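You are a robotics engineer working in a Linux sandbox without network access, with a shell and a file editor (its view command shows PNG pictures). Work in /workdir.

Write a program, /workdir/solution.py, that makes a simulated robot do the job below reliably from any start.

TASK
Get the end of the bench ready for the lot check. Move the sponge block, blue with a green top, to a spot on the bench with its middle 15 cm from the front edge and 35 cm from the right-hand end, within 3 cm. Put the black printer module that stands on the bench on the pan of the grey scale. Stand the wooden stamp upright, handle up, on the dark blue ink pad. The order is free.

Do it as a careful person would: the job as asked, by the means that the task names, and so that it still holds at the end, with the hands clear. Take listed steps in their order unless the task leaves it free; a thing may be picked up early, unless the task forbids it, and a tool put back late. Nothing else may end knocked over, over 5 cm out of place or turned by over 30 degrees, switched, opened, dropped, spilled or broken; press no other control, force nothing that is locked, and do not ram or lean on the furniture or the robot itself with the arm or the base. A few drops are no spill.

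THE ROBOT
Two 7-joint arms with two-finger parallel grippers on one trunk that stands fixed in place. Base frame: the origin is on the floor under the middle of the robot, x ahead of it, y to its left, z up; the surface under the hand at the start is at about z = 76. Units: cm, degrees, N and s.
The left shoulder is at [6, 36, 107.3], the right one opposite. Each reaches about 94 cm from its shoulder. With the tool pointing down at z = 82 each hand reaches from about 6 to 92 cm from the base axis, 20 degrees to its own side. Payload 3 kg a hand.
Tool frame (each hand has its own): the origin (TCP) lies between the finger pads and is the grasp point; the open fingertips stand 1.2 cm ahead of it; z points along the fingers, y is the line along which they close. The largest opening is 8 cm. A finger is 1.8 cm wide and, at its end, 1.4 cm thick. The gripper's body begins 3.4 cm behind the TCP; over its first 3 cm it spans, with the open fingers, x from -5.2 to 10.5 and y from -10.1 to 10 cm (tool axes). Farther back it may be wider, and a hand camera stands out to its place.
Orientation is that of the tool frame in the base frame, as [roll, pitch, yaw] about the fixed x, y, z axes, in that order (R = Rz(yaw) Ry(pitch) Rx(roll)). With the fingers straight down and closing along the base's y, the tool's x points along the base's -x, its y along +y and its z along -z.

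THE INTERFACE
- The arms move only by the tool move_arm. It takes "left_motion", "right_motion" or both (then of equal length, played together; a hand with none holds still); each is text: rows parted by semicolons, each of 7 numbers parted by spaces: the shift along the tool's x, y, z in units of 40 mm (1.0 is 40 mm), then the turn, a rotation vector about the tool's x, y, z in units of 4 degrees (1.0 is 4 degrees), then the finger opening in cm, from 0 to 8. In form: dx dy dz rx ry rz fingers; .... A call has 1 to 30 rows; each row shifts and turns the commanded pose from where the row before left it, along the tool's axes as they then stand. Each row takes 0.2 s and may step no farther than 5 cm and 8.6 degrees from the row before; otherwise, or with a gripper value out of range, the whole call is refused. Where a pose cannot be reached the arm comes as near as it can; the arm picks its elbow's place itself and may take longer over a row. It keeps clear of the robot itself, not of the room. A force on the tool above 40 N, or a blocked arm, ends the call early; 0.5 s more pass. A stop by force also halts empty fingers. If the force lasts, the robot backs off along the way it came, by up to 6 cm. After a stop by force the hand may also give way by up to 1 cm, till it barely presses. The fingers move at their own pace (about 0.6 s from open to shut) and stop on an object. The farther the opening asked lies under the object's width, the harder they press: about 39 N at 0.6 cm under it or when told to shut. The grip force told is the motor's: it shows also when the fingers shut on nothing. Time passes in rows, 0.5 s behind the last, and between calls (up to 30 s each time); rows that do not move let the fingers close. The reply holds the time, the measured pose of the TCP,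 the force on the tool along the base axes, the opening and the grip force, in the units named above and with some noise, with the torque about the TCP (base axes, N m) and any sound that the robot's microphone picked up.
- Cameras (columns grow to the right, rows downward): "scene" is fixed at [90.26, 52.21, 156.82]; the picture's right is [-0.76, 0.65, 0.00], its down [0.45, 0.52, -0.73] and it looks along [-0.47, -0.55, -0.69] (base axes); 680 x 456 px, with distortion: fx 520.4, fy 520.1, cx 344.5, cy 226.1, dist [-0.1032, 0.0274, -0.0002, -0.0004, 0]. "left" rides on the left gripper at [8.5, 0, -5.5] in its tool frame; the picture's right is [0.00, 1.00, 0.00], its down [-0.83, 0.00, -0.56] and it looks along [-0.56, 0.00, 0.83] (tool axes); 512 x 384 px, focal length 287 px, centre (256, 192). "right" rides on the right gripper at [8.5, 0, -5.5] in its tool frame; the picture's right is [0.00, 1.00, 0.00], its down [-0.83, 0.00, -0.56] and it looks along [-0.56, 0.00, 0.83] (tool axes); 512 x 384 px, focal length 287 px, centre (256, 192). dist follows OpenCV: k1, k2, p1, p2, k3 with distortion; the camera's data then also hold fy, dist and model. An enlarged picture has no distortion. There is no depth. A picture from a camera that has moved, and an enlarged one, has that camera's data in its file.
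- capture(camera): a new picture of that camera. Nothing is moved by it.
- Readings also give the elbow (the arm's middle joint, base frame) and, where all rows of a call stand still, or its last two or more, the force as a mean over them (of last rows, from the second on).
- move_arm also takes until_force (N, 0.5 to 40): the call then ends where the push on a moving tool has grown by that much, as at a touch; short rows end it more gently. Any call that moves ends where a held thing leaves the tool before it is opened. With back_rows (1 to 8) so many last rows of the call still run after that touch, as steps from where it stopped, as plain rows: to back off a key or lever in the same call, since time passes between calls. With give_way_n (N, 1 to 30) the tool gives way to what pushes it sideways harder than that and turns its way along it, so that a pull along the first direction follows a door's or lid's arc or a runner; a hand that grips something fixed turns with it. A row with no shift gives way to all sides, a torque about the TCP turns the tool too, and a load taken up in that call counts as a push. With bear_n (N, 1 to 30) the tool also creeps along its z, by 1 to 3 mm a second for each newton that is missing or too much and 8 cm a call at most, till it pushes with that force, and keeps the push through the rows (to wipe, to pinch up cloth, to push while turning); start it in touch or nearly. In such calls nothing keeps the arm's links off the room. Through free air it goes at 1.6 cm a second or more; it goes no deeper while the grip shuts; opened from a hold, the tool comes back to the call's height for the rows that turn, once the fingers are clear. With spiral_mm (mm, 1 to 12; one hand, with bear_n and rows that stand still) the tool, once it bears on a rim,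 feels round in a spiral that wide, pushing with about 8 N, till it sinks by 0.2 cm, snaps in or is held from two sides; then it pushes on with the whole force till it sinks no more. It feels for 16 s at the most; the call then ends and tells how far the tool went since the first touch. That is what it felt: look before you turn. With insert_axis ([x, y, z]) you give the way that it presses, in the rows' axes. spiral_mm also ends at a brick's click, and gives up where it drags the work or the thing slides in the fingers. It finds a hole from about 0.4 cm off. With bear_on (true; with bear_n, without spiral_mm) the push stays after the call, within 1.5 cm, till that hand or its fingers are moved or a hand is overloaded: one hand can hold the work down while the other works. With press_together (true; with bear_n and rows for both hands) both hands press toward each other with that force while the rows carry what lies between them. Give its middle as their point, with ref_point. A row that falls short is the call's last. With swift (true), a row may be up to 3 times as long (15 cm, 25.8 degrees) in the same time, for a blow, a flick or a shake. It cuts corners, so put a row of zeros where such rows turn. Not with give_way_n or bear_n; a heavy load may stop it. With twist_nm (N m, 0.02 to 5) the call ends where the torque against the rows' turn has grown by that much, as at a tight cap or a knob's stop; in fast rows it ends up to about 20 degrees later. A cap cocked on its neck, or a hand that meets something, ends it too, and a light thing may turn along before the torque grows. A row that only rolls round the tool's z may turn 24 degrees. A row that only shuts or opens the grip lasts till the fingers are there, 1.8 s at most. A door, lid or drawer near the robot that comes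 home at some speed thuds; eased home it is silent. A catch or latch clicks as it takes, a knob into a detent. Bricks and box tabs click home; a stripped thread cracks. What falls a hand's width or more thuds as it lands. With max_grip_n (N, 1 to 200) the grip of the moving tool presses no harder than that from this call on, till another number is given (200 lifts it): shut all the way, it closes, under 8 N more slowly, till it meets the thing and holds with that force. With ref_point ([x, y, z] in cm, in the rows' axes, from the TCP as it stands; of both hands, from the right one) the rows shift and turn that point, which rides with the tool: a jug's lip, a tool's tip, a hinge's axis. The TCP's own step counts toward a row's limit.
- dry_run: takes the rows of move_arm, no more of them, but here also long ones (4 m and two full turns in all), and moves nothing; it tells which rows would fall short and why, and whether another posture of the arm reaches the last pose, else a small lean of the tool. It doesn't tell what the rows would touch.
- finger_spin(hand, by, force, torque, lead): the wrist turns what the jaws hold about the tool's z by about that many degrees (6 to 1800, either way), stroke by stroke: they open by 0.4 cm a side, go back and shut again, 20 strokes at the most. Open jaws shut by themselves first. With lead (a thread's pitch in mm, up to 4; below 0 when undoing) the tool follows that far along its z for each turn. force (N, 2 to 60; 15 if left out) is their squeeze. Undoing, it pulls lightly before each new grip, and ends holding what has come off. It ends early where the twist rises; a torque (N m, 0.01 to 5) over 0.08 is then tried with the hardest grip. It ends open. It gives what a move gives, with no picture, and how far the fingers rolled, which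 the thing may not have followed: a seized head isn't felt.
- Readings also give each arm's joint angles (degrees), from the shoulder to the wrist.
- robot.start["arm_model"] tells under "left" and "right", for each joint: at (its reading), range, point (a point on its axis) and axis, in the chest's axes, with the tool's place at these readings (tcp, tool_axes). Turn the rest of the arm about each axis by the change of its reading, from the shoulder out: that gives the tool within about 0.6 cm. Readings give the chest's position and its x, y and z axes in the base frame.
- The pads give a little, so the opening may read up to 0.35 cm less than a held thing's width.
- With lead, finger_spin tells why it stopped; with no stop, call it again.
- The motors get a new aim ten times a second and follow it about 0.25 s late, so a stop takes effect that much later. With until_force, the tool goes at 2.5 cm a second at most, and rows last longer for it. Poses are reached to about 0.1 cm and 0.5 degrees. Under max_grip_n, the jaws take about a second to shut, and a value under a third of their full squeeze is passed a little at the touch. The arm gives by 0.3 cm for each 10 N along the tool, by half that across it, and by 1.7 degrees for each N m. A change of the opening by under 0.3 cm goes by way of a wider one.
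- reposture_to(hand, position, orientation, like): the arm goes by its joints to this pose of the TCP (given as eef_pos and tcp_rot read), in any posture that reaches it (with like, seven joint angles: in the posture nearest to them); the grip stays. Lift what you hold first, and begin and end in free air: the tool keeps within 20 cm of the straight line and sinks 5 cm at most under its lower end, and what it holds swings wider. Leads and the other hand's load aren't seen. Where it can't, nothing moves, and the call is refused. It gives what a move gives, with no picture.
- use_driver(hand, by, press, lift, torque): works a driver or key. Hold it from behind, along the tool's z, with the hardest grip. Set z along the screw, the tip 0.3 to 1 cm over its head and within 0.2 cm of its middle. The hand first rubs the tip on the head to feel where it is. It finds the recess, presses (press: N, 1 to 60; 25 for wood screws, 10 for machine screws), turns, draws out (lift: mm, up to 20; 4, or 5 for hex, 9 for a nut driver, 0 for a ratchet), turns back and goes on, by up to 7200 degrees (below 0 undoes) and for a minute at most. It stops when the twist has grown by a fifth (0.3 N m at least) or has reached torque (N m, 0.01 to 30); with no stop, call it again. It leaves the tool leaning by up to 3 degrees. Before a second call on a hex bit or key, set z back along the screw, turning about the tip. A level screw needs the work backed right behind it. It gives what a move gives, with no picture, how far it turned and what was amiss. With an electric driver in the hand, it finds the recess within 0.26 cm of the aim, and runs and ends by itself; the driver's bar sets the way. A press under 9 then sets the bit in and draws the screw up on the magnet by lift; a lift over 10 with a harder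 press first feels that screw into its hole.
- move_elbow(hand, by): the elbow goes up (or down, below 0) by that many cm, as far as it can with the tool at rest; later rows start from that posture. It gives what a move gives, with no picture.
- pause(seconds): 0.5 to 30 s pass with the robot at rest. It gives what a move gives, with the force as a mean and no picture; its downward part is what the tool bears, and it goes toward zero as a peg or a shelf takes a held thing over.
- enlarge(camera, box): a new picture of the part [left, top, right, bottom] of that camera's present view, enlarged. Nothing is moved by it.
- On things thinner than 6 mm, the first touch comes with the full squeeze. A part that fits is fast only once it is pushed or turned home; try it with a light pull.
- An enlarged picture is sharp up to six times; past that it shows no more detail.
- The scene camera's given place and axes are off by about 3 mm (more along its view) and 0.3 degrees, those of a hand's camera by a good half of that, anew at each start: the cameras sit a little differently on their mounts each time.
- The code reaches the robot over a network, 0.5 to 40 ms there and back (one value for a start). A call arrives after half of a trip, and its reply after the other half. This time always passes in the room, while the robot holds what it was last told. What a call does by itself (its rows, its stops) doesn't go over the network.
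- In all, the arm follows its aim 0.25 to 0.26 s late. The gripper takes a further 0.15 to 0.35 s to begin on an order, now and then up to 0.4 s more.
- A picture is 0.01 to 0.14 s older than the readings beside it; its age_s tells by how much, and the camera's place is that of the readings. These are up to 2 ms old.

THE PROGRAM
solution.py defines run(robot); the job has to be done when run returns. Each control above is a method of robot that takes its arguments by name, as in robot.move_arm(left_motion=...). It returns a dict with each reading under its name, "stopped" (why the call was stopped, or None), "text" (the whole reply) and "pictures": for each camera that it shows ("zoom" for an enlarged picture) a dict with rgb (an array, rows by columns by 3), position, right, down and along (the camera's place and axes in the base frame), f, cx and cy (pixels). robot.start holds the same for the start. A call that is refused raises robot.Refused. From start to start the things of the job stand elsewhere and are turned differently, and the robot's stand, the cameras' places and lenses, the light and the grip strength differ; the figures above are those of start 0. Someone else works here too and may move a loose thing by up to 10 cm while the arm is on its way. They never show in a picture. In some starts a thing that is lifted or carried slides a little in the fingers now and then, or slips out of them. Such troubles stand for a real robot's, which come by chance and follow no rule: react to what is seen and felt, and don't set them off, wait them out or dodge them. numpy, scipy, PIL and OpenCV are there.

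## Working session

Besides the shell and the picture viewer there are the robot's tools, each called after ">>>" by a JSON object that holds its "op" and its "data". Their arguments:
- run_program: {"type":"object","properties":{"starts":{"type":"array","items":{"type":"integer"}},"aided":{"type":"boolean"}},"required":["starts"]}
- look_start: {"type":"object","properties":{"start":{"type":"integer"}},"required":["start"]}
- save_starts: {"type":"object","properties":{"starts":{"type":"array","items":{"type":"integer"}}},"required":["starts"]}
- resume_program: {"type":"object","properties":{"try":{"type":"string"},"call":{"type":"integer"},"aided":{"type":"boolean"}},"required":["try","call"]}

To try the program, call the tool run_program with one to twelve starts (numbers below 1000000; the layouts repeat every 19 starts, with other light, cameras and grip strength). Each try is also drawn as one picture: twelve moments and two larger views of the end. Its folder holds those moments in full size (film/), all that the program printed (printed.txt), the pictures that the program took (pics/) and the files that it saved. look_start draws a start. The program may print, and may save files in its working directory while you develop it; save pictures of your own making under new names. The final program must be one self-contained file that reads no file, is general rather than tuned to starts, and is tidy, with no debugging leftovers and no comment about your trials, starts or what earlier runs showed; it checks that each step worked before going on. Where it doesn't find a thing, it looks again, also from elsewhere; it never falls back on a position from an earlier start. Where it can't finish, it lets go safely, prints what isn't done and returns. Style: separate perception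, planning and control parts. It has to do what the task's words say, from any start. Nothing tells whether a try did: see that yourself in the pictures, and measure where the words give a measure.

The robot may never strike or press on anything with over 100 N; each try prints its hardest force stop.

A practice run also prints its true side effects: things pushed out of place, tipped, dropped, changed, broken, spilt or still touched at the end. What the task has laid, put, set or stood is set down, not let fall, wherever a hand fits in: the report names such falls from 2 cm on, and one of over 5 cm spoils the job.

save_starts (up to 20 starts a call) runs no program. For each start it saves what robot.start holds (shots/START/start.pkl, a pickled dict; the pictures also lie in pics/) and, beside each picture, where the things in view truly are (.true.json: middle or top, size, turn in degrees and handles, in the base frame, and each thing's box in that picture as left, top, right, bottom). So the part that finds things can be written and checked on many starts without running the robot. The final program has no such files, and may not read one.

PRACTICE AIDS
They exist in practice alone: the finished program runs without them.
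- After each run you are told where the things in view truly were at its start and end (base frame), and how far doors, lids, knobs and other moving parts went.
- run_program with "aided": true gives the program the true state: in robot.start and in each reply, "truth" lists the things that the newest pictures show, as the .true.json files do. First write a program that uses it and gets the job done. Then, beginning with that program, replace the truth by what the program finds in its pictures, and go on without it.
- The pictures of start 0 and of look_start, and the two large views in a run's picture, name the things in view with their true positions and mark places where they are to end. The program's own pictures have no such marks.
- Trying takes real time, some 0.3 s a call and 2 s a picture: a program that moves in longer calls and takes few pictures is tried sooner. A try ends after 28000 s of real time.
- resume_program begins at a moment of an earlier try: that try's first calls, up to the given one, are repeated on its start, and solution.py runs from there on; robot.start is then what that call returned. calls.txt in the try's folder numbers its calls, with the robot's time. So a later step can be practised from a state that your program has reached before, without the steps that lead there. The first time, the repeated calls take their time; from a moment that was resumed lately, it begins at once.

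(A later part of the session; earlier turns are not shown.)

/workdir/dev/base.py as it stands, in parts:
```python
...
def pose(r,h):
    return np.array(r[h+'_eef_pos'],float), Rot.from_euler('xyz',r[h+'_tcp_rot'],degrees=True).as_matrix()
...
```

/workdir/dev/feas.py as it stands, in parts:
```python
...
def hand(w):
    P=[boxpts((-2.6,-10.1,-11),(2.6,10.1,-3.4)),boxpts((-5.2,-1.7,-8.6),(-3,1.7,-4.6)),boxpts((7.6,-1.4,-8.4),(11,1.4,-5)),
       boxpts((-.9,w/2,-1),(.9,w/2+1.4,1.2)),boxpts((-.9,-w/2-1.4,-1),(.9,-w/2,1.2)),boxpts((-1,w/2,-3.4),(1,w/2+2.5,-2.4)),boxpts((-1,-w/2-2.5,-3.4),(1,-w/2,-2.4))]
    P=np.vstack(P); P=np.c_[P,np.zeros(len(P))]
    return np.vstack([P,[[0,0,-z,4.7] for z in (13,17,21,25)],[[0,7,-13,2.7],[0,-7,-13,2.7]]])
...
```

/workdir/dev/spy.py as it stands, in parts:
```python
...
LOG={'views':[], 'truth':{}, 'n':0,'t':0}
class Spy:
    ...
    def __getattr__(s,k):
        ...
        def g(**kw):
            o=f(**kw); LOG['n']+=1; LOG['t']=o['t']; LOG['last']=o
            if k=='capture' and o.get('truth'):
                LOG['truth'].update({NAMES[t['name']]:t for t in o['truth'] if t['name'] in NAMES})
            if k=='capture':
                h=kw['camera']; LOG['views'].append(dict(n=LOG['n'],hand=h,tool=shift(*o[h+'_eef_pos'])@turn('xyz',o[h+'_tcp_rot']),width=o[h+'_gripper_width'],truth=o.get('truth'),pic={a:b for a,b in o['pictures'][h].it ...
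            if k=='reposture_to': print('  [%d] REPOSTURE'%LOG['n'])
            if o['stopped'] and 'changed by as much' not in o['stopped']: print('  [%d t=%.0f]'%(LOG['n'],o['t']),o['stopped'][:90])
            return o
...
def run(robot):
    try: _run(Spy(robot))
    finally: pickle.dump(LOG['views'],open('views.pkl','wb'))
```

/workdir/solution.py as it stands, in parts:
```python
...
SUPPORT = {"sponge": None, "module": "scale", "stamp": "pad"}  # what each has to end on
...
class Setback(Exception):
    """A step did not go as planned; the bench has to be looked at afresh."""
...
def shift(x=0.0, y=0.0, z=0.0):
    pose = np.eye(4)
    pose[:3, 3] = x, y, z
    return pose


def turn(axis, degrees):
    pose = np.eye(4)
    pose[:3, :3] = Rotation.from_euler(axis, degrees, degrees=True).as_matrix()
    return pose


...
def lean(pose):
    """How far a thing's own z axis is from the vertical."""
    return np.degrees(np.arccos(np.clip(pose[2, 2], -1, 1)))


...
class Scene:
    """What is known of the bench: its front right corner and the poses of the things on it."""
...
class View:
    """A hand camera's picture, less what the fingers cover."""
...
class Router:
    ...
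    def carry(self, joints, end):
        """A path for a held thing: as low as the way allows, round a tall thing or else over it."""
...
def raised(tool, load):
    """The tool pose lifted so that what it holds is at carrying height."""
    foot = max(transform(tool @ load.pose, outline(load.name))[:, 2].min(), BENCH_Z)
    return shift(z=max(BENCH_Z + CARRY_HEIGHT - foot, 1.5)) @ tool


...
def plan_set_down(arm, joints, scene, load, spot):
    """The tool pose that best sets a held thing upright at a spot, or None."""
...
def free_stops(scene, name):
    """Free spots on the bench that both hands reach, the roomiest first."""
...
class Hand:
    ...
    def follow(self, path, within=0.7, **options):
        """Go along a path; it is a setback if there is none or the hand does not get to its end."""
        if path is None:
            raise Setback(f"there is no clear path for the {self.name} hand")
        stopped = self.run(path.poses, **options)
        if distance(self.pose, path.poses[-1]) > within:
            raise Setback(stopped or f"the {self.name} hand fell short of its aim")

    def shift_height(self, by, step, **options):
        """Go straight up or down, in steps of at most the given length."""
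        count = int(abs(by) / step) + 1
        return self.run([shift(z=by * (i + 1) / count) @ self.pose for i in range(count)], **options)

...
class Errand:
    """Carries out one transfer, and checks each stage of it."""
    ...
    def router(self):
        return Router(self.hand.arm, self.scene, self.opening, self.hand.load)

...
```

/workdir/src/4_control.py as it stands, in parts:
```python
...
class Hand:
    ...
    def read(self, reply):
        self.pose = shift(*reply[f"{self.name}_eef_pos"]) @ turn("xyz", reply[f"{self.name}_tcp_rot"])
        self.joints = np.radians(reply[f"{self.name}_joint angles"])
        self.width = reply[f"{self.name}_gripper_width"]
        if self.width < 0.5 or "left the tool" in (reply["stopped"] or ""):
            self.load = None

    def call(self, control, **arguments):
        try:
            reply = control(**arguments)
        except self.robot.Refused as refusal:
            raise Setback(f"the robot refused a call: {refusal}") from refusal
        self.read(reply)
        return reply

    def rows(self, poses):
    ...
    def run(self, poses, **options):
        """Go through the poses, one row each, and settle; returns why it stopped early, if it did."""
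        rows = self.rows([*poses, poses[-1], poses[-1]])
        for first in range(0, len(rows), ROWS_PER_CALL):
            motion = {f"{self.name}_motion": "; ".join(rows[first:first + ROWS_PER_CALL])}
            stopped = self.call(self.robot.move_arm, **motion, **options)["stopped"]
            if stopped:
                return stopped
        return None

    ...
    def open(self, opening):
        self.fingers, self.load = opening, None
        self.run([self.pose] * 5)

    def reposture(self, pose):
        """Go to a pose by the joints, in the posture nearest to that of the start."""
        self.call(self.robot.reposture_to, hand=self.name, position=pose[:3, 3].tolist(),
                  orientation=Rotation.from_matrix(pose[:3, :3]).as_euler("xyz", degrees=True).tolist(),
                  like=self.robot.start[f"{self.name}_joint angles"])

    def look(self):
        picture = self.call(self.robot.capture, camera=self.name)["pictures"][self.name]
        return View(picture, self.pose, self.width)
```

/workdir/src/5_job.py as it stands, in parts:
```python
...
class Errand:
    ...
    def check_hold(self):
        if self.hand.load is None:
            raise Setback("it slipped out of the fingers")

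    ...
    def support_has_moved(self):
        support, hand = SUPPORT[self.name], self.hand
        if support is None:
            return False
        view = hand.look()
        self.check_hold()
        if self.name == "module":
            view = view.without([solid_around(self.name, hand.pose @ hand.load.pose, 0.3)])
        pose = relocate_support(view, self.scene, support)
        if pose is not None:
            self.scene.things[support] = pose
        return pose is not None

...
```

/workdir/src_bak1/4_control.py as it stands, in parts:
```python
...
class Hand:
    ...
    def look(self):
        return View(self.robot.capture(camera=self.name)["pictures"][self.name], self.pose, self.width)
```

>>> {"op": "run_program", "data": {"starts": [0,31,13], "aided": true}}

```text
start 0: the program crashed; ended at 10 s after 5 calls; force stops 0; side effects: none; picture: runs/008_start0/film.png
truly, at the start (base frame, cm): sponge middle [45.2, 27.2, 77.6]; packing end top [55.0, 10.0, 76.0], turned -90.0 degrees; tested printer module middle [34.4, 6.0, 77.6], turned -152.0 degrees; kitchen scale pan top [58.8, -35.0, 77.8], turned -90.0 degrees; rubber stamp middle [75.4, -18.1, 79.9], turned -121.0 degrees; ink pad middle [81.9, -9.1, 76.6], turned 175.0 degrees; kitchen scale middle [57.0, -35.0, 76.9], turned -90.0 degrees; kitchen scale tare button middle [48.4, -40.5, 77.9], slid to -0.0 (shut 0.0, open 0.2); lot card middle [63.0, -2.0, 76.0], turned -86.0 degrees; spray bottle trigger middle [83.3, 15.4, 98.5], turned to -0.0 degrees (shut 0.0, open 20.0); spray bottle middle [82.0, 12.0, 89.5], turned -110.0 degrees; anti-static brush middle [67.8, 32.3, 77.0], turned -10.0 degrees
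truly, at the end (base frame, cm): sponge middle [45.2, 27.2, 77.6]; packing end top [55.0, 10.0, 76.0], turned -90.0 degrees; tested printer module middle [34.4, 6.0, 77.6], turned -152.0 degrees; kitchen scale pan top [58.8, -35.0, 77.8], turned -90.0 degrees; rubber stamp middle [75.4, -18.1, 79.9], turned -121.0 degrees; ink pad middle [81.9, -9.1, 76.6], turned 175.0 degrees; spray bottle trigger middle [83.3, 15.4, 98.5], turned to -0.0 degrees (shut 0.0, open 20.0); spray bottle middle [82.0, 12.0, 89.5], turned -110.0 degrees; anti-static brush middle [67.8, 32.3, 77.0], turned -10.0 degrees; kitchen scale tare button middle [48.4, -40.5, 77.9], slid to -0.0 (shut 0.0, open 0.2)
truly, parts that move: kitchen scale tare button slides from 0 (shut) to 2 (open) mm: -0 at the start, -0 to -0 on the way, -0 at the end; spray bottle trigger turns from 0 (shut) to 20 (open) degrees: -0 at the start, -0 to -0 on the way, -0 at the end
Traceback (most recent call last):
  File "solution.py", line 1296, in run
    try: _run(Spy(robot))
         ~~~~^^^^^^^^^^^^
  File "solution.py", line 1251, in run
    job.run()
    ~~~~~~~^^
  File "solution.py", line 1283, in g
    r=f(self,*a,**k); after(self,r,*a); return r
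  File "solution.py", line 1238, in run
    self.survey()
    ~~~~~~~~~~~^^
  File "solution.py", line 1283, in g
    r=f(self,*a,**k); after(self,r,*a); return r
  File "solution.py", line 1199, in survey
    views = self.look_from(VIEWPOINTS)
  File "solution.py", line 1283, in g
    r=f(self,*a,**k); after(self,r,*a); return r
  File "solution.py", line 1193, in look_from
    views.append(hand.look())
                 ~~~~~~~~~^^
  File "solution.py", line 1006, in look
    picture = self.call(self.robot.capture, camera=self.name)["pictures"][self.name]
              ~~~~~~~~~^^^^^^^^^^^^^^^^^^^^^^^^^^^^^^^^^^^^^^
  File "solution.py", line 945, in call
    reply = control(**arguments)
  File "solution.py", line 1266, in g
    o=f(**kw); LOG['n']+=1; LOG['t']=o['t']; LOG['last']=o
                                     ~^^^^^
KeyError: 't'

start 31: the program crashed; ended at 10 s after 5 calls; force stops 0; side effects: none; picture: runs/008_start31/film.png
truly, at the start (base frame, cm): sponge middle [58.4, 33.8, 77.6]; packing end top [65.0, 20.0, 76.0], turned -90.0 degrees; tested printer module middle [47.8, 22.1, 77.6], turned 49.0 degrees; kitchen scale pan top [68.8, -25.0, 77.8], turned -90.0 degrees; rubber stamp middle [91.1, 9.5, 79.9], turned -169.0 degrees; ink pad middle [59.8, -1.5, 76.6], turned 95.0 degrees; kitchen scale tare button middle [58.4, -30.5, 77.9], slid to -0.0 (shut 0.0, open 0.2); kitchen scale middle [67.0, -25.0, 76.9], turned -90.0 degrees; anti-static brush middle [77.9, 42.3, 77.0], turned -10.0 degrees; lot card middle [73.0, 8.0, 76.0], turned -86.0 degrees; spray bottle trigger middle [93.3, 25.4, 98.5], turned to -0.0 degrees (shut 0.0, open 20.0); spray bottle middle [92.0, 22.0, 89.5], turned -110.0 degrees;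 reject bin middle [63.5, 61.0, 78.7], turned -90.0 degrees; emergency stop button middle [83.5, 62.0, 83.8], slid to 0.0 (shut 0.0, open 0.7)
truly, at the end (base frame, cm): sponge middle [58.4, 33.8, 77.6]; packing end top [65.0, 20.0, 76.0], turned -90.0 degrees; tested printer module middle [47.8, 22.1, 77.6], turned 49.0 degrees; kitchen scale pan top [68.8, -25.0, 77.8], turned -90.0 degrees; rubber stamp middle [91.1, 9.5, 79.9], turned -169.0 degrees; ink pad middle [59.8, -1.5, 76.6], turned 95.0 degrees; spray bottle trigger middle [93.3, 25.4, 98.5], turned to -0.0 degrees (shut 0.0, open 20.0)
truly, parts that move: kitchen scale tare button slides from 0 (shut) to 2 (open) mm: -0 at the start, -0 to -0 on the way, -0 at the end; spray bottle trigger turns from 0 (shut) to 20 (open) degrees: -0 at the start, -0 to -0 on the way, -0 at the end; emergency stop button slides from 0 (shut) to 7 (open) mm: 0 at the start, 0 to 0 on the way, 0 at the end
Traceback (most recent call last):
  File "solution.py", line 1296, in run
    try: _run(Spy(robot))
         ~~~~^^^^^^^^^^^^
  File "solution.py", line 1251, in run
    job.run()
    ~~~~~~~^^
  File "solution.py", line 1283, in g
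    r=f(self,*a,**k); after(self,r,*a); return r
  File "solution.py", line 1238, in run
    self.survey()
    ~~~~~~~~~~~^^
  File "solution.py", line 1283, in g
    r=f(self,*a,**k); after(self,r,*a); return r
  File "solution.py", line 1199, in survey
    views = self.look_from(VIEWPOINTS)
  File "solution.py", line 1283, in g
    r=f(self,*a,**k); after(self,r,*a); return r
  File "solution.py", line 1193, in look_from
    views.append(hand.look())
                 ~~~~~~~~~^^
  File "solution.py", line 1006, in look
    picture = self.call(self.robot.capture, camera=self.name)["pictures"][self.name]
              ~~~~~~~~~^^^^^^^^^^^^^^^^^^^^^^^^^^^^^^^^^^^^^^
  File "solution.py", line 945, in call
    reply = control(**arguments)
  File "solution.py", line 1266, in g
    o=f(**kw); LOG['n']+=1; LOG['t']=o['t']; LOG['last']=o
                                     ~^^^^^
KeyError: 't'

start 13: the program crashed; ended at 10 s after 5 calls; force stops 0; side effects: none; picture: runs/008_start13/film.png
truly, at the start (base frame, cm): sponge middle [49.6, 22.5, 77.6]; packing end top [60.0, 20.0, 76.0], turned -90.0 degrees; tested printer module middle [46.1, 34.2, 77.6], turned 67.0 degrees; kitchen scale pan top [63.8, -25.0, 77.8], turned -90.0 degrees; rubber stamp middle [83.0, -9.8, 79.9], turned 71.0 degrees; ink pad middle [61.8, -3.9, 76.6], turned 136.0 degrees; kitchen scale tare button middle [53.4, -30.5, 77.9], slid to -0.0 (shut 0.0, open 0.2); kitchen scale middle [62.0, -25.0, 76.9], turned -90.0 degrees; anti-static brush middle [72.8, 42.3, 77.0], turned -10.0 degrees; spray bottle trigger middle [88.3, 25.4, 98.5], turned to -0.0 degrees (shut 0.0, open 20.0); spray bottle middle [87.0, 22.0, 89.5], turned -110.0 degrees; lot card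 middle [68.0, 8.0, 76.0], turned -86.0 degrees; reject bin middle [58.5, 61.0, 78.7], turned -90.0 degrees; emergency stop button middle [78.5, 62.0, 83.8], slid to 0.0 (shut 0.0, open 0.7)
truly, at the end (base frame, cm): sponge middle [49.6, 22.5, 77.6]; packing end top [60.0, 20.0, 76.0], turned -90.0 degrees; tested printer module middle [46.1, 34.2, 77.6], turned 67.0 degrees; kitchen scale pan top [63.8, -25.0, 77.8], turned -90.0 degrees; rubber stamp middle [83.0, -9.8, 79.9], turned 71.0 degrees; ink pad middle [61.8, -3.9, 76.6], turned 136.0 degrees; spray bottle trigger middle [88.3, 25.4, 98.5], turned to -0.0 degrees (shut 0.0, open 20.0); spray bottle middle [87.0, 22.0, 89.5], turned -110.0 degrees
truly, parts that move: kitchen scale tare button slides from 0 (shut) to 2 (open) mm: -0 at the start, -0 to -0 on the way, -0 at the end; spray bottle trigger turns from 0 (shut) to 20 (open) degrees: -0 at the start, -0 to -0 on the way, -0 at the end; emergency stop button slides from 0 (shut) to 7 (open) mm: 0 at the start, 0 to 0 on the way, 0 at the end
Traceback (most recent call last):
  File "solution.py", line 1296, in run
    try: _run(Spy(robot))
         ~~~~^^^^^^^^^^^^
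  File "solution.py", line 1251, in run
    job.run()
    ~~~~~~~^^
  File "solution.py", line 1283, in g
    r=f(self,*a,**k); after(self,r,*a); return r
  File "solution.py", line 1238, in run
    self.survey()
    ~~~~~~~~~~~^^
  File "solution.py", line 1283, in g
    r=f(self,*a,**k); after(self,r,*a); return r
  File "solution.py", line 1199, in survey
    views = self.look_from(VIEWPOINTS)
  File "solution.py", line 1283, in g
    r=f(self,*a,**k); after(self,r,*a); return r
  File "solution.py", line 1193, in look_from
    views.append(hand.look())
                 ~~~~~~~~~^^
  File "solution.py", line 1006, in look
    picture = self.call(self.robot.capture, camera=self.name)["pictures"][self.name]
              ~~~~~~~~~^^^^^^^^^^^^^^^^^^^^^^^^^^^^^^^^^^^^^^
  File "solution.py", line 945, in call
    reply = control(**arguments)
  File "solution.py", line 1266, in g
    o=f(**kw); LOG['n']+=1; LOG['t']=o['t']; LOG['last']=o
                                     ~^^^^^
KeyError: 't'
```

```bash
cd /workdir; python - <<'EOF'
def sub(path, old, new):
    s=open(path).read(); assert old in s,(path,old); open(path,'w').write(s.replace(old,new,1))
C='/workdir/src/4_control.py'
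sub(C,'''    def call(self, control, **arguments):
        try:
            reply = control(**arguments)
        except self.robot.Refused as refusal:
            raise Setback(f"the robot refused a call: {refusal}") from refusal
        self.read(reply)
        return reply
''','''    def move(self, control, **arguments):
        """Call one of the robot's controls; returns why it stopped early, if it did."""
        try:
            reply = control(**arguments)
        except self.robot.Refused as refusal:
            raise Setback(f"the robot refused a call: {refusal}") from refusal
        self.read(reply)
        return reply["stopped"]
''')
sub(C,'self.call(self.robot.move_arm, **motion, **options)["stopped"]','self.move(self.robot.move_arm, **motion, **options)')
sub(C,'self.call(self.robot.reposture_to','self.move(self.robot.reposture_to')
sub(C,'''        picture = self.call(self.robot.capture, camera=self.name)["pictures"][self.name]
        return View(picture, self.pose, self.width)''','''        return View(self.robot.capture(camera=self.name)["pictures"][self.name], self.pose, self.width)''')
S='/workdir/dev/spy.py'
sub(S,"LOG['t']=o['t']; LOG['last']=o","LOG['t']=o.get('t',LOG['t']); LOG['last']=o if 't' in o else LOG['last']")
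sub(S,"tool=shift(*o[h+'_eef_pos'])@turn('xyz',o[h+'_tcp_rot']),width=o[h+'_gripper_width']","tool=shift(*LOG['last'][h+'_eef_pos'])@turn('xyz',LOG['last'][h+'_tcp_rot']),width=LOG['last'][h+'_gripper_width']")
sub(S,"if o['stopped'] and","if o.get('stopped') and")
sub('/workdir/src/5_job.py','''        view = hand.look()
        self.check_hold()
''','''        view = hand.look()
''')
EOF
wc -l src/*.py; cat src/[0-9]_*.py dev/spy.py > solution.py; python -c "import solution"
```

```text
   91 src/0_head.py
  119 src/1_shapes.py
  343 src/2_see.py
  361 src/3_plan.py
   93 src/4_control.py
  246 src/5_job.py
 1253 total
```

>>> {"op": "run_program", "data": {"starts": [31], "aided": true}}

```text
start 31: the program ran to its end; ended at 252 s after 107 calls; force stops 0; side effects: none; picture: runs/009_start31/film.png
truly, at the start (base frame, cm): sponge middle [58.4, 33.8, 77.6]; packing end top [65.0, 20.0, 76.0], turned -90.0 degrees; tested printer module middle [47.8, 22.1, 77.6], turned 49.0 degrees; kitchen scale pan top [68.8, -25.0, 77.8], turned -90.0 degrees; rubber stamp middle [91.1, 9.5, 79.9], turned -169.0 degrees; ink pad middle [59.8, -1.5, 76.6], turned 95.0 degrees; kitchen scale tare button middle [58.4, -30.5, 77.9], slid to -0.0 (shut 0.0, open 0.2); kitchen scale middle [67.0, -25.0, 76.9], turned -90.0 degrees; anti-static brush middle [77.9, 42.3, 77.0], turned -10.0 degrees; lot card middle [73.0, 8.0, 76.0], turned -86.0 degrees; spray bottle trigger middle [93.3, 25.4, 98.5], turned to -0.0 degrees (shut 0.0, open 20.0); spray bottle middle [92.0, 22.0, 89.5], turned -110.0 degrees; reject bin middle [63.5, 61.0, 78.7], turned -90.0 degrees; emergency stop button middle [83.5, 62.0, 83.8], slid to 0.0 (shut 0.0, open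 0.7)
truly, at the end (base frame, cm): sponge middle [43.1, -5.7, 77.6]; packing end top [65.0, 20.0, 76.0], turned -90.0 degrees; tested printer module middle [69.0, -25.3, 79.4], turned 0.0 degrees; kitchen scale pan top [68.8, -25.0, 77.8], turned -90.0 degrees; rubber stamp middle [59.9, -1.7, 81.1], turned -117.0 degrees; ink pad middle [59.8, -1.5, 76.6], turned 95.0 degrees
truly, parts that move: kitchen scale tare button slides from 0 (shut) to 2 (open) mm: -0 at the start, -0 to -0 on the way, -0 at the end; spray bottle trigger turns from 0 (shut) to 20 (open) degrees: -0 at the start, -0 to -0 on the way, -0 at the end; emergency stop button slides from 0 (shut) to 7 (open) mm: 0 at the start, 0 to 0 on the way, 0 at the end; lamp switch turns from -11 (shut) to 11 (open) degrees: 11 at the start, 11 to 11 on the way, 11 at the end; belt speed dial turns from -70 (shut) to 70 (open) degrees: 0 at the start, 0 to 0 on the way, 0 at the end
[13 t=28] survey module:0.1/0-0 sponge:0.1/0-0 stamp:0.2/0-0 pad:0.0/0-0 scale:0.3/0-0 bottle:[92.0, 21.9, 91.0]/0 todo ['module', 'sponge', 'stamp']
  [16] sight module:0.2/0-0
  [18] sight module:0.2/0-0
  [20] grip right 5.71 tilt 0
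  [22 t=51] stopped in row 14 (right hand): the held thing left the tool; the commanded pose is now th
  [25] sight module:0.1/0-0
The module needs another look: stopped in row 14 (right hand): the held thing left the tool; the commanded pose is now the measured one
[35 t=78] survey module:0.1/0-0 sponge:0.1/0-0 stamp:0.2/0-0 pad:0.0/0-0 scale:0.3/0-0 bottle:0.2/0-0 todo ['module', 'sponge', 'stamp']
  [37] sight module:0.2/0-0
  [39] sight module:0.2/0-0
  [41] grip right 5.72 tilt 0
  [46] touch True -0.01 5.72
  [49] sight module:0.2/0-0
[59 t=136] survey module:0.2/0-0 sponge:0.1/0-0 stamp:0.2/0-0 pad:0.0/0-0 scale:0.4/0-0 bottle:0.1/0-0 todo ['sponge', 'stamp']
  [61] sight sponge:0.3/0-0
  [63] sight sponge:0.3/0-0
  [65] grip left 5.34 tilt 0
  [69] touch True -0.11 5.15
  [72] sight sponge:0.3/0-0
[82 t=193] survey module:0.2/0-0 sponge:0.3/0-0 stamp:0.2/0-0 pad:0.0/0-0 scale:0.3/0-0 bottle:0.3/0-0 todo ['stamp']
  [85] sight stamp:0.1/0-0
  [87] sight stamp:0.1/0-0
  [89] grip left 3.02 tilt 68
  [94] touch True 0.02 3.02
  [97] sight stamp:0.1/0-0
[107 t=252] survey module:0.2/0-0 sponge:0.3/0-0 stamp:0.1/0-0 pad:0.0/0-0 scale:0.3/0-0 bottle:0.2/0-0 todo []
joints [4.0, -55.0, -31.0, 146.0, -25.0, 86.0, 17.0] [-12.0, -49.0, -20.0, 146.0, -16.0, 81.0, 6.0]
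The bench is ready for the lot check.
```

View /workdir/runs/009_start31/film.png

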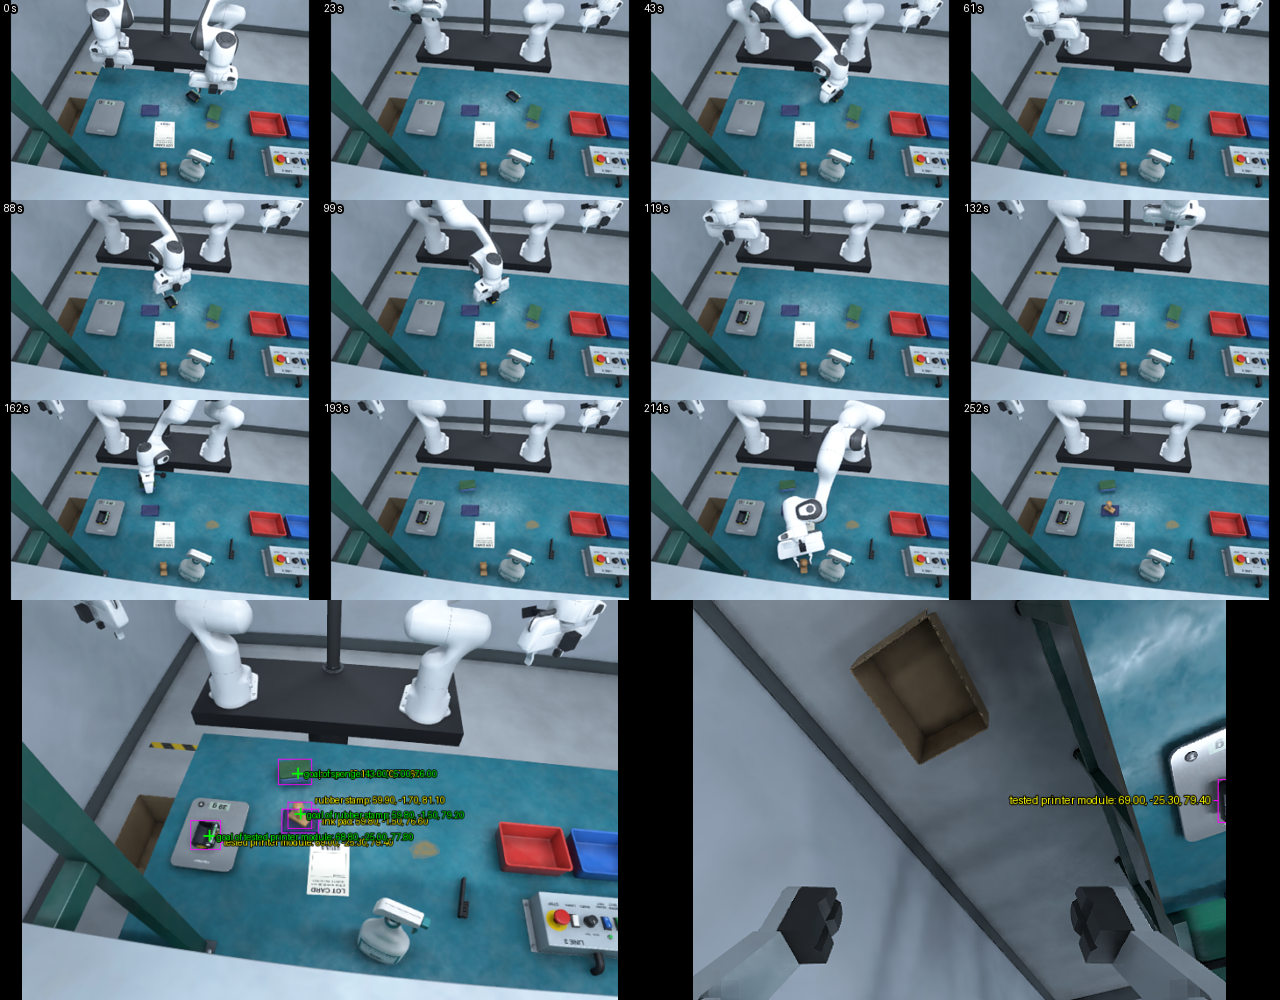

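```bash
cd /workdir; cat > dev/sabotage.py <<'EOF'


# ---- development only: make bad states to practise the recovery ----
_done=set()
_bring=Errand.bring
def _sab(self):
    h=self.hand; rng=np.random.default_rng(int(abs(h.robot.start['left_eef_pos'][0]*1000+h.robot.start['pictures']['scene']['f']*77)))
    def spin(R,n=6):
        c=h.pose[:3,3]; v=Rotation.from_matrix(R[:3,:3]).as_rotvec()
        ps=[]
        for i in range(n):
            p=h.pose.copy(); p[:3,:3]=Rotation.from_rotvec(v*(i+1)/n).as_matrix()@p[:3,:3]; ps.append(p)
        h.run(ps)
    if self.name not in _done and self.name in SAB:
        _done.add(self.name)
        if self.name=='module':
            a=rng.choice([-24,24]); spin(h.pose@turn('x',a)@np.linalg.inv(h.pose)); h.shift_height(-2.0,.3,until_force=3); h.open(8); h.shift_height(5,1); spin(h.pose@turn('x',-a)@np.linalg.inv(h.pose))
        if self.name=='stamp':
            stop=free_stops(Scene(self.scene.corner,dict(self.scene.things,stamp=h.pose)),'stamp')[0]
            if rng.random()<.6: stop=shift(*((stop[:3,3]+self.scene.things['pad'][:3,3]*0+h.pose[:3,3])/2*(1,1,0)+(0,0,76)))
            tool=plan_set_down(h.arm,h.joints,self.scene,h.load,stop)
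            if tool is not None:
                h.follow(self.router().carry(h.joints,raised(tool,h.load)))
                t=180-lean(h.pose); a=55*(1 if h.pose[2,0]<=0.05 else -1)*(-1 if t<15 else 1)
                spin(h.pose@turn('y',a)@np.linalg.inv(h.pose),9); h.shift_height(-3.5,.4,until_force=3); h.open(8); h.shift_height(8,1)
        if h.load is None: raise Setback('SABOTAGE')
    s=SUPPORT[self.name]
    if s and s not in _done and s in SAB and self.stop is None:
        _done.add(s); a=rng.uniform(0,7); r=rng.uniform(4,10); self.scene.things[s]=shift(r*np.cos(a),r*np.sin(a))@self.scene.things[s]; print('  fake offset',s,round(r,1))
    return _bring(self)
Errand.bring=_sab
EOF
(cat src/[0-9]_*.py dev/spy.py dev/sabotage.py; echo "SAB={'module','stamp','pad','scale'}") > solution.py; python -c "import solution"
```

```text
(no output)
```

>>> {"op": "run_program", "data": {"starts": [0,1,2,3], "aided": true}}

```text
start 0: the program ran to its end; ended at 403 s after 167 calls; force stops 0; side effects: none; picture: runs/010_start0/film.png
truly, at the start (base frame, cm): sponge middle [45.2, 27.2, 77.6]; packing end top [55.0, 10.0, 76.0], turned -90.0 degrees; tested printer module middle [34.4, 6.0, 77.6], turned -152.0 degrees; kitchen scale pan top [58.8, -35.0, 77.8], turned -90.0 degrees; rubber stamp middle [75.4, -18.1, 79.9], turned -121.0 degrees; ink pad middle [81.9, -9.1, 76.6], turned 175.0 degrees; kitchen scale middle [57.0, -35.0, 76.9], turned -90.0 degrees; kitchen scale tare button middle [48.4, -40.5, 77.9], slid to -0.0 (shut 0.0, open 0.2); lot card middle [63.0, -2.0, 76.0], turned -86.0 degrees; spray bottle trigger middle [83.3, 15.4, 98.5], turned to -0.0 degrees (shut 0.0, open 20.0); spray bottle middle [82.0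, 12.0, 89.5], turned -110.0 degrees; anti-static brush middle [67.8, 32.3, 77.0], turned -10.0 degrees
truly, at the end (base frame, cm): sponge middle [32.5, -15.2, 77.6]; packing end top [55.0, 10.0, 76.0], turned -90.0 degrees; tested printer module middle [58.3, -35.5, 79.4], turned 136.0 degrees; kitchen scale pan top [58.8, -35.0, 77.8], turned -90.0 degrees; rubber stamp middle [82.0, -8.7, 81.1], turned 132.0 degrees; ink pad middle [81.9, -9.1, 76.6], turned 175.0 degrees; kitchen scale tare button middle [48.4, -40.5, 77.9], slid to -0.0 (shut 0.0, open 0.2); reject bin middle [53.5, 51.0, 78.7], turned -90.0 degrees
truly, parts that move: kitchen scale tare button slides from 0 (shut) to 2 (open) mm: -0 at the start, -0 to -0 on the way, -0 at the end; spray bottle trigger turns from 0 (shut) to 20 (open) degrees: -0 at the start, -0 to -0 on the way, -0 at the end; emergency stop button slides from 0 (shut) to 7 (open) mm: 0 at the start, 0 to 0 on the way, 0 at the end
[13 t=27] survey module:0.3/0-0 sponge:0.1/0-0 stamp:0.3/0-0 pad:0.2/0-0 scale:0.1/0-0 bottle:0.4/0-0 todo ['module', 'sponge', 'stamp']
  [15] sight module:0.1/0-0
  [17] sight module:0.1/0-0
  [19] grip right 5.69 tilt 0
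  [28] sight module:0.1/0-0
The module needs another look: SABOTAGE
[38 t=84] survey module:0.1/0-0 sponge:0.1/0-0 stamp:0.3/0-0 pad:0.2/0-0 scale:0.1/0-0 bottle:0.6/0-0 todo ['module', 'sponge', 'stamp']
  [40] sight module:0.1/0-0
  [42] sight module:0.0/0-0
  [44] grip right 5.72 tilt 0
  fake offset scale 7.8
  [47] SUPPORT MOVED scale:0.5/0-0
  [51] touch True 0.00 5.72
  [54] sight module:0.1/0-0
[64 t=143] survey module:0.1/0-0 sponge:0.1/0-0 stamp:0.3/0-0 pad:0.2/0-0 scale:0.2/0-0 bottle:0.5/0-0 todo ['sponge', 'stamp']
  [66] sight sponge:0.3/0-0
  [68] sight sponge:0.3/0-0
  [70] grip left 5.17 tilt 0
  [74] touch True -0.12 5.17
  [77] sight sponge:0.3/0-0
[87 t=201] survey module:0.1/0-0 sponge:0.3/0-0 stamp:0.3/0-0 pad:0.2/0-0 scale:0.2/0-0 bottle:0.2/0-0 todo ['stamp']
  [89] sight stamp:0.1/0-0
  [91] sight stamp:0.2/0-0
  [93] grip right 3.0 tilt 8
  [102] sight stamp:None
The stamp needs another look: SABOTAGE
[112 t=262] survey module:0.1/0-0 sponge:0.3/0-0 stamp:0.1/90-89 pad:0.2/0-0 scale:0.1/0-0 bottle:0.5/0-0 todo ['stamp']
  [114] sight stamp:0.1/90-89
  [116] sight stamp:0.1/90-89
  [118] grip right 3.0 tilt 23
  fake offset pad 7.8
  [124] touch False -0.78 3.0
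  [129] touch True -0.08 3.0
  [132] sight stamp:0.1/90-89
The stamp needs another look: it did not touch down at the expected height
[142 t=340] survey module:0.1/0-0 sponge:0.3/0-0 stamp:0.1/90-89 pad:0.3/0-0 scale:0.2/0-0 bottle:0.5/0-0 todo ['stamp']
  [144] sight stamp:0.2/90-89
  [146] sight stamp:0.2/90-89
  [148] grip right 3.01 tilt 23
  [154] touch True -0.06 3.01
  [157] sight stamp:0.1/0-0
[167 t=402] survey module:0.1/0-0 sponge:0.3/0-0 stamp:0.1/0-0 pad:0.1/0-0 scale:0.1/0-0 bottle:0.5/0-0 todo []
joints [98.0, 54.0, -150.0, 146.0, 24.0, 85.0, -35.0] [22.0, -67.0, -40.0, 144.0, -36.0, 95.0, 30.0]
The bench is ready for the lot check.

start 1: the program ran to its end; ended at 329 s after 141 calls; force stops 0; side effects: none; picture: runs/010_start1/film.png
truly, at the start (base frame, cm): sponge middle [78.1, 29.0, 77.6]; packing end top [65.0, 15.0, 76.0], turned -90.0 degrees; tested printer module middle [44.1, 3.3, 77.6], turned -39.0 degrees; kitchen scale pan top [68.8, -30.0, 77.8], turned -90.0 degrees; rubber stamp middle [85.3, -13.1, 79.9], turned -58.0 degrees; ink pad middle [63.5, -10.2, 76.6], turned 152.0 degrees; kitchen scale tare button middle [58.4, -35.5, 77.9], slid to -0.0 (shut 0.0, open 0.2); kitchen scale middle [67.0, -30.0, 76.9], turned -90.0 degrees; spray bottle trigger middle [93.3, 20.4, 98.5], turned to -0.0 degrees (shut 0.0, open 20.0); lot card middle [73.0, 3.0, 76.0], turned -86.0 degrees; spray bottle middle [92.0, 17.0, 89.5], turned -110.0 degrees; anti-static brush middle [77.8, 37.3, 77.0], turned -10.0 degrees
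truly, at the end (base frame, cm): sponge middle [43.1, -10.0, 77.6]; packing end top [65.0, 15.0, 76.0], turned -90.0 degrees; tested printer module middle [69.0, -30.1, 79.4], turned -76.0 degrees; kitchen scale pan top [68.8, -30.0, 77.8], turned -90.0 degrees; rubber stamp middle [63.9, -10.9, 81.1], turned 1.0 degrees; ink pad middle [63.5, -10.2, 76.6], turned 152.0 degrees
truly, parts that move: kitchen scale tare button slides from 0 (shut) to 2 (open) mm: -0 at the start, -0 to -0 on the way, -0 at the end; spray bottle trigger turns from 0 (shut) to 20 (open) degrees: -0 at the start, -0 to -0 on the way, -0 at the end; emergency stop button slides from 0 (shut) to 7 (open) mm: 0 at the start, 0 to 0 on the way, 0 at the end; lamp switch turns from -11 (shut) to 11 (open) degrees: 11 at the start, 11 to 11 on the way, 11 at the end; belt speed dial turns from -70 (shut) to 70 (open) degrees: 0 at the start, 0 to 0 on the way, 0 at the end
[13 t=27] survey module:0.3/0-0 sponge:0.2/0-0 stamp:0.1/0-0 pad:0.2/0-0 scale:0.3/0-0 bottle:[91.8, 16.5, 91.0]/0 todo ['module', 'sponge', 'stamp']
  [15] sight module:0.1/0-0
  [17] sight module:0.1/0-0
  [19] grip right 5.75 tilt 0
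  [28] sight module:0.1/0-0
The module needs another look: SABOTAGE
[38 t=86] survey module:0.1/0-0 sponge:0.2/0-0 stamp:0.1/0-0 pad:0.1/0-0 scale:0.3/0-0 bottle:[92.0, 16.4, 91.0]/0 todo ['module', 'sponge', 'stamp']
  [40] sight module:0.1/0-0
  [42] sight module:0.1/0-0
  [44] grip right 5.71 tilt 0
  fake offset scale 8.5
  [47] SUPPORT MOVED scale:7.4/0-0
  [49] SUPPORT MOVED scale:0.2/0-0
  [53] touch True 0.00 5.71
  [56] sight module:0.1/0-0
[66 t=146] survey module:0.1/0-0 sponge:0.2/0-0 stamp:0.1/0-0 pad:0.2/0-0 scale:0.2/0-0 bottle:0.6/0-0 todo ['sponge', 'stamp']
  [68] sight sponge:0.2/0-0
  [70] sight sponge:0.1/0-0
  [72] grip left 5.15 tilt 0
  [77] touch True -0.12 5.15
  [80] sight sponge:0.1/0-0
[90 t=206] survey module:0.1/0-0 sponge:0.1/0-0 stamp:0.1/0-0 pad:0.2/0-0 scale:0.2/0-0 bottle:0.6/0-0 todo ['stamp']
  [92] sight stamp:0.2/0-0
  [94] sight stamp:0.2/0-0
  [96] grip right 3.02 tilt 7
  [105] sight stamp:None
The stamp needs another look: SABOTAGE
[115 t=268] survey module:0.1/0-0 sponge:0.1/0-0 stamp:0.2/90-90 pad:0.2/0-0 scale:0.2/0-0 bottle:0.5/0-0 todo ['stamp']
  [117] sight stamp:0.3/90-90
  [119] sight stamp:0.1/90-90
  [121] grip right 3.01 tilt 15
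  fake offset pad 8.5
  [124] SUPPORT MOVED pad:0.3/0-0
  [128] touch True 0.02 3.01
  [131] sight stamp:0.2/0-0
[141 t=329] survey module:0.1/0-0 sponge:0.1/0-0 stamp:0.2/0-0 pad:0.2/0-0 scale:0.2/0-0 bottle:0.5/0-0 todo []
joints [-11.0, -50.0, -22.0, 147.0, -16.0, 82.0, 7.0] [-8.0, -50.0, -23.0, 147.0, -18.0, 82.0, 9.0]
The bench is ready for the lot check.

start 2: the program ran to its end; ended at 411 s after 170 calls; force stops 0; side effects: none; picture: runs/010_start2/film.png
truly, at the start (base frame, cm): sponge middle [55.0, 19.0, 77.6]; packing end top [65.0, 20.0, 76.0], turned -90.0 degrees; tested printer module middle [42.2, 27.0, 77.6], turned -6.0 degrees; kitchen scale pan top [68.8, -25.0, 77.8], turned -90.0 degrees; rubber stamp middle [84.0, 1.1, 79.9], turned 110.0 degrees; ink pad middle [54.9, -3.1, 76.6], turned -88.0 degrees; kitchen scale middle [67.0, -25.0, 76.9], turned -90.0 degrees; kitchen scale tare button middle [58.4, -30.5, 77.9], slid to -0.0 (shut 0.0, open 0.2); lot card middle [73.0, 8.0, 76.0], turned -86.0 degrees; anti-static brush middle [77.9, 42.3, 77.0], turned -10.0 degrees; spray bottle trigger middle [93.3, 25.4, 98.5], turned to -0.0 degrees (shut 0.0, open 20.0); spray bottle middle [92.0, 22.0, 89.5], turned -110.0 degrees
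truly, at the end (base frame, cm): sponge middle [43.0, -5.3, 77.6]; packing end top [65.0, 20.0, 76.0], turned -90.0 degrees; tested printer module middle [67.6, -23.2, 79.4], turned -67.0 degrees; kitchen scale pan top [68.8, -25.0, 77.8], turned -90.0 degrees; rubber stamp middle [54.7, -3.0, 81.1], turned 96.0 degrees; ink pad middle [54.9, -3.1, 76.6], turned -88.0 degrees
truly, parts that move: kitchen scale tare button slides from 0 (shut) to 2 (open) mm: -0 at the start, -0 to -0 on the way, -0 at the end; spray bottle trigger turns from 0 (shut) to 20 (open) degrees: -0 at the start, -0 to -0 on the way, -0 at the end
  [23] views 4 True
[23 t=59] survey module:0.5/0-0 sponge:0.5/0-0 stamp:0.3/0-0 pad:0.3/0-0 scale:0.4/0-0 bottle:[91.4, 21.8, 91.0]/0 todo ['module', 'sponge', 'stamp']
  [26] sight module:0.2/0-0
  [28] sight module:0.1/0-0
  [30] grip right 5.72 tilt 0
  [39] sight module:0.3/0-0
The module needs another look: SABOTAGE
[49 t=120] survey module:0.3/0-0 sponge:0.5/0-0 stamp:0.3/0-0 pad:0.4/0-0 scale:0.2/0-0 bottle:[91.3, 21.7, 91.0]/0 todo ['module', 'sponge', 'stamp']
  [52] sight module:0.2/0-0
  [54] sight module:0.2/0-0
  [56] grip right 5.71 tilt 0
  fake offset scale 6.9
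  [60] SUPPORT MOVED scale:0.3/0-0
  [64] touch True -0.02 5.71
  [67] sight module:0.2/0-0
[77 t=185] survey module:0.2/0-0 sponge:0.5/0-0 stamp:0.3/0-0 pad:0.3/0-0 scale:0.2/0-0 bottle:[91.6, 21.9, 91.0]/0 todo ['sponge', 'stamp']
  [79] sight sponge:0.4/0-0
  [81] sight sponge:0.4/0-0
  [83] grip left 5.33 tilt 0
  [87] touch True -0.14 5.33
  [90] sight sponge:0.6/0-0
[100 t=243] survey module:0.2/0-0 sponge:0.6/0-0 stamp:0.3/0-0 pad:0.3/0-0 scale:0.2/0-0 bottle:0.7/0-0 todo ['stamp']
  [102] sight stamp:0.5/0-0
  [104] sight stamp:0.5/0-0
  [106] grip left 2.96 tilt 22
  [115] sight stamp:0.4/0-0
The stamp needs another look: SABOTAGE
[125 t=306] survey module:0.2/0-0 sponge:0.6/0-0 stamp:0.4/0-0 pad:0.3/0-0 scale:0.2/0-0 bottle:0.7/0-0 todo ['stamp']
  [127] sight stamp:0.3/0-0
  [129] sight stamp:0.3/0-0
  [131] grip left 2.99 tilt 0
  fake offset pad 6.9
  [133 t=329] stopped in row 11 (left hand): the held thing left the tool; the commanded pose is now the
  [136] sight stamp:0.3/0-0
The stamp needs another look: it slipped out of the fingers
[146 t=355] survey module:0.2/0-0 sponge:0.6/0-0 stamp:0.3/0-0 pad:0.3/0-0 scale:0.3/0-0 bottle:0.7/0-0 todo ['stamp']
  [148] sight stamp:0.1/0-0
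  [150] sight stamp:0.1/0-0
  [152] grip right 3.03 tilt 0
  [157] touch True 0.00 3.03
  [160] sight stamp:0.1/0-0
[170 t=411] survey module:0.2/0-0 sponge:0.6/0-0 stamp:0.1/0-0 pad:0.3/0-0 scale:0.3/0-0 bottle:0.8/0-0 todo []
joints [-68.0, -49.0, 21.0, 147.0, 16.0, 81.0, -26.0] [3.0, -55.0, -30.0, 146.0, -25.0, 86.0, 16.0]
The bench is ready for the lot check.

start 3: the program ran to its end; ended at 378 s after 159 calls; force stops 0; side effects: none; picture: runs/010_start3/film.png
truly, at the start (base frame, cm): sponge middle [60.1, 22.3, 77.6]; packing end top [65.0, 20.0, 76.0], turned -90.0 degrees; tested printer module middle [60.1, 8.8, 77.6], turned -110.0 degrees; kitchen scale pan top [68.8, -25.0, 77.8], turned -90.0 degrees; rubber stamp middle [90.8, 4.0, 79.9], turned 22.0 degrees; ink pad middle [73.5, -3.3, 76.6], turned -169.0 degrees; kitchen scale tare button middle [58.4, -30.5, 77.9], slid to -0.0 (shut 0.0, open 0.2); kitchen scale middle [67.0, -25.0, 76.9], turned -90.0 degrees; lot card middle [73.0, 8.0, 76.0], turned -86.0 degrees; anti-static brush middle [77.8, 42.3, 77.0], turned -10.0 degrees; spray bottle trigger middle [93.3, 25.4, 98.5], turned to -0.0 degrees (shut 0.0, open 20.0)
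truly, at the end (base frame, cm): sponge middle [43.4, -5.1, 77.6]; packing end top [65.0, 20.0, 76.0], turned -90.0 degrees; tested printer module middle [69.6, -24.1, 79.4], turned -143.0 degrees; kitchen scale pan top [68.8, -25.0, 77.8], turned -90.0 degrees; rubber stamp middle [73.4, -3.2, 81.1], turned 11.0 degrees; ink pad middle [73.5, -3.3, 76.6], turned -169.0 degrees
truly, parts that move: kitchen scale tare button slides from 0 (shut) to 2 (open) mm: -0 at the start, -0 to -0 on the way, -0 at the end; spray bottle trigger turns from 0 (shut) to 20 (open) degrees: -0 at the start, -0 to -0 on the way, -0 at the end
[13 t=28] survey module:0.3/0-0 sponge:0.3/0-0 stamp:0.0/0-0 pad:0.0/0-0 scale:0.1/0-0 bottle:[91.6, 21.6, 91.0]/0 todo ['module', 'sponge', 'stamp']
  [15] sight module:0.1/0-0
  [17] sight module:0.1/0-0
  [19] grip right 5.7 tilt 0
  [28] sight module:0.1/0-0
The module needs another look: SABOTAGE
[38 t=85] survey module:0.1/0-0 sponge:0.3/0-0 stamp:0.0/0-0 pad:0.1/0-0 scale:0.1/0-0 bottle:0.4/0-0 todo ['module', 'sponge', 'stamp']
  [40] sight module:0.2/0-0
  [42] sight module:0.1/0-0
  [44] grip right 5.69 tilt 0
  fake offset scale 9.6
  [47] SUPPORT MOVED scale:1.3/0-0
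  [51] touch True 0.00 5.69
  [54] sight module:0.1/0-0
[64 t=144] survey module:0.1/0-0 sponge:0.3/0-0 stamp:0.0/0-0 pad:0.0/0-0 scale:0.1/0-0 bottle:0.6/0-0 todo ['sponge', 'stamp']
  [66] sight sponge:0.4/0-0
  [68] sight sponge:0.4/0-0
  [70] grip left 5.09 tilt 0
  [74] touch True -0.11 4.59
  [77] sight sponge:0.5/0-0
[87 t=201] survey module:0.1/0-0 sponge:0.5/0-0 stamp:0.0/0-0 pad:0.0/0-0 scale:0.1/0-0 bottle:0.6/0-0 todo ['stamp']
  [90] sight stamp:0.2/0-0
  [92] sight stamp:0.2/0-0
  [94] grip left 3.02 tilt 45
  [103] sight stamp:0.3/0-0
The stamp needs another look: SABOTAGE
  [105] REPOSTURE
  [110] views 2 False
[110 t=263] survey module:0.1/0-0 sponge:0.5/0-0 stamp:0.3/0-0 pad:0.1/0-0 scale:0.2/0-0 bottle:3.3/0-0 todo ['stamp']
  [113] sight stamp:0.2/0-0
  [115] sight stamp:0.2/0-0
  [117] grip right 3.03 tilt 0
  fake offset pad 9.6
  [121] touch True 0.01 3.03
  [124] sight stamp:0.2/0-0
The stamp needs another look: there is no clear way to set it down
[134 t=320] survey module:0.1/0-0 sponge:0.5/0-0 stamp:0.2/0-0 pad:0.1/0-0 scale:0.2/0-0 bottle:0.5/0-0 todo ['stamp']
  [137] sight stamp:0.2/0-0
  [139] sight stamp:0.2/0-0
  [141] grip right 3.01 tilt 0
  [146] touch True -0.03 3.01
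  [149] sight stamp:0.1/0-0
[159 t=378] survey module:0.1/0-0 sponge:0.5/0-0 stamp:0.1/0-0 pad:0.1/0-0 scale:0.1/0-0 bottle:0.5/0-0 todo []
joints [17.0, -62.0, -38.0, 144.0, -33.0, 92.0, 25.0] [-24.0, -47.0, -12.0, 147.0, -9.0, 80.0, -0.0]
The bench is ready for the lot check.
```

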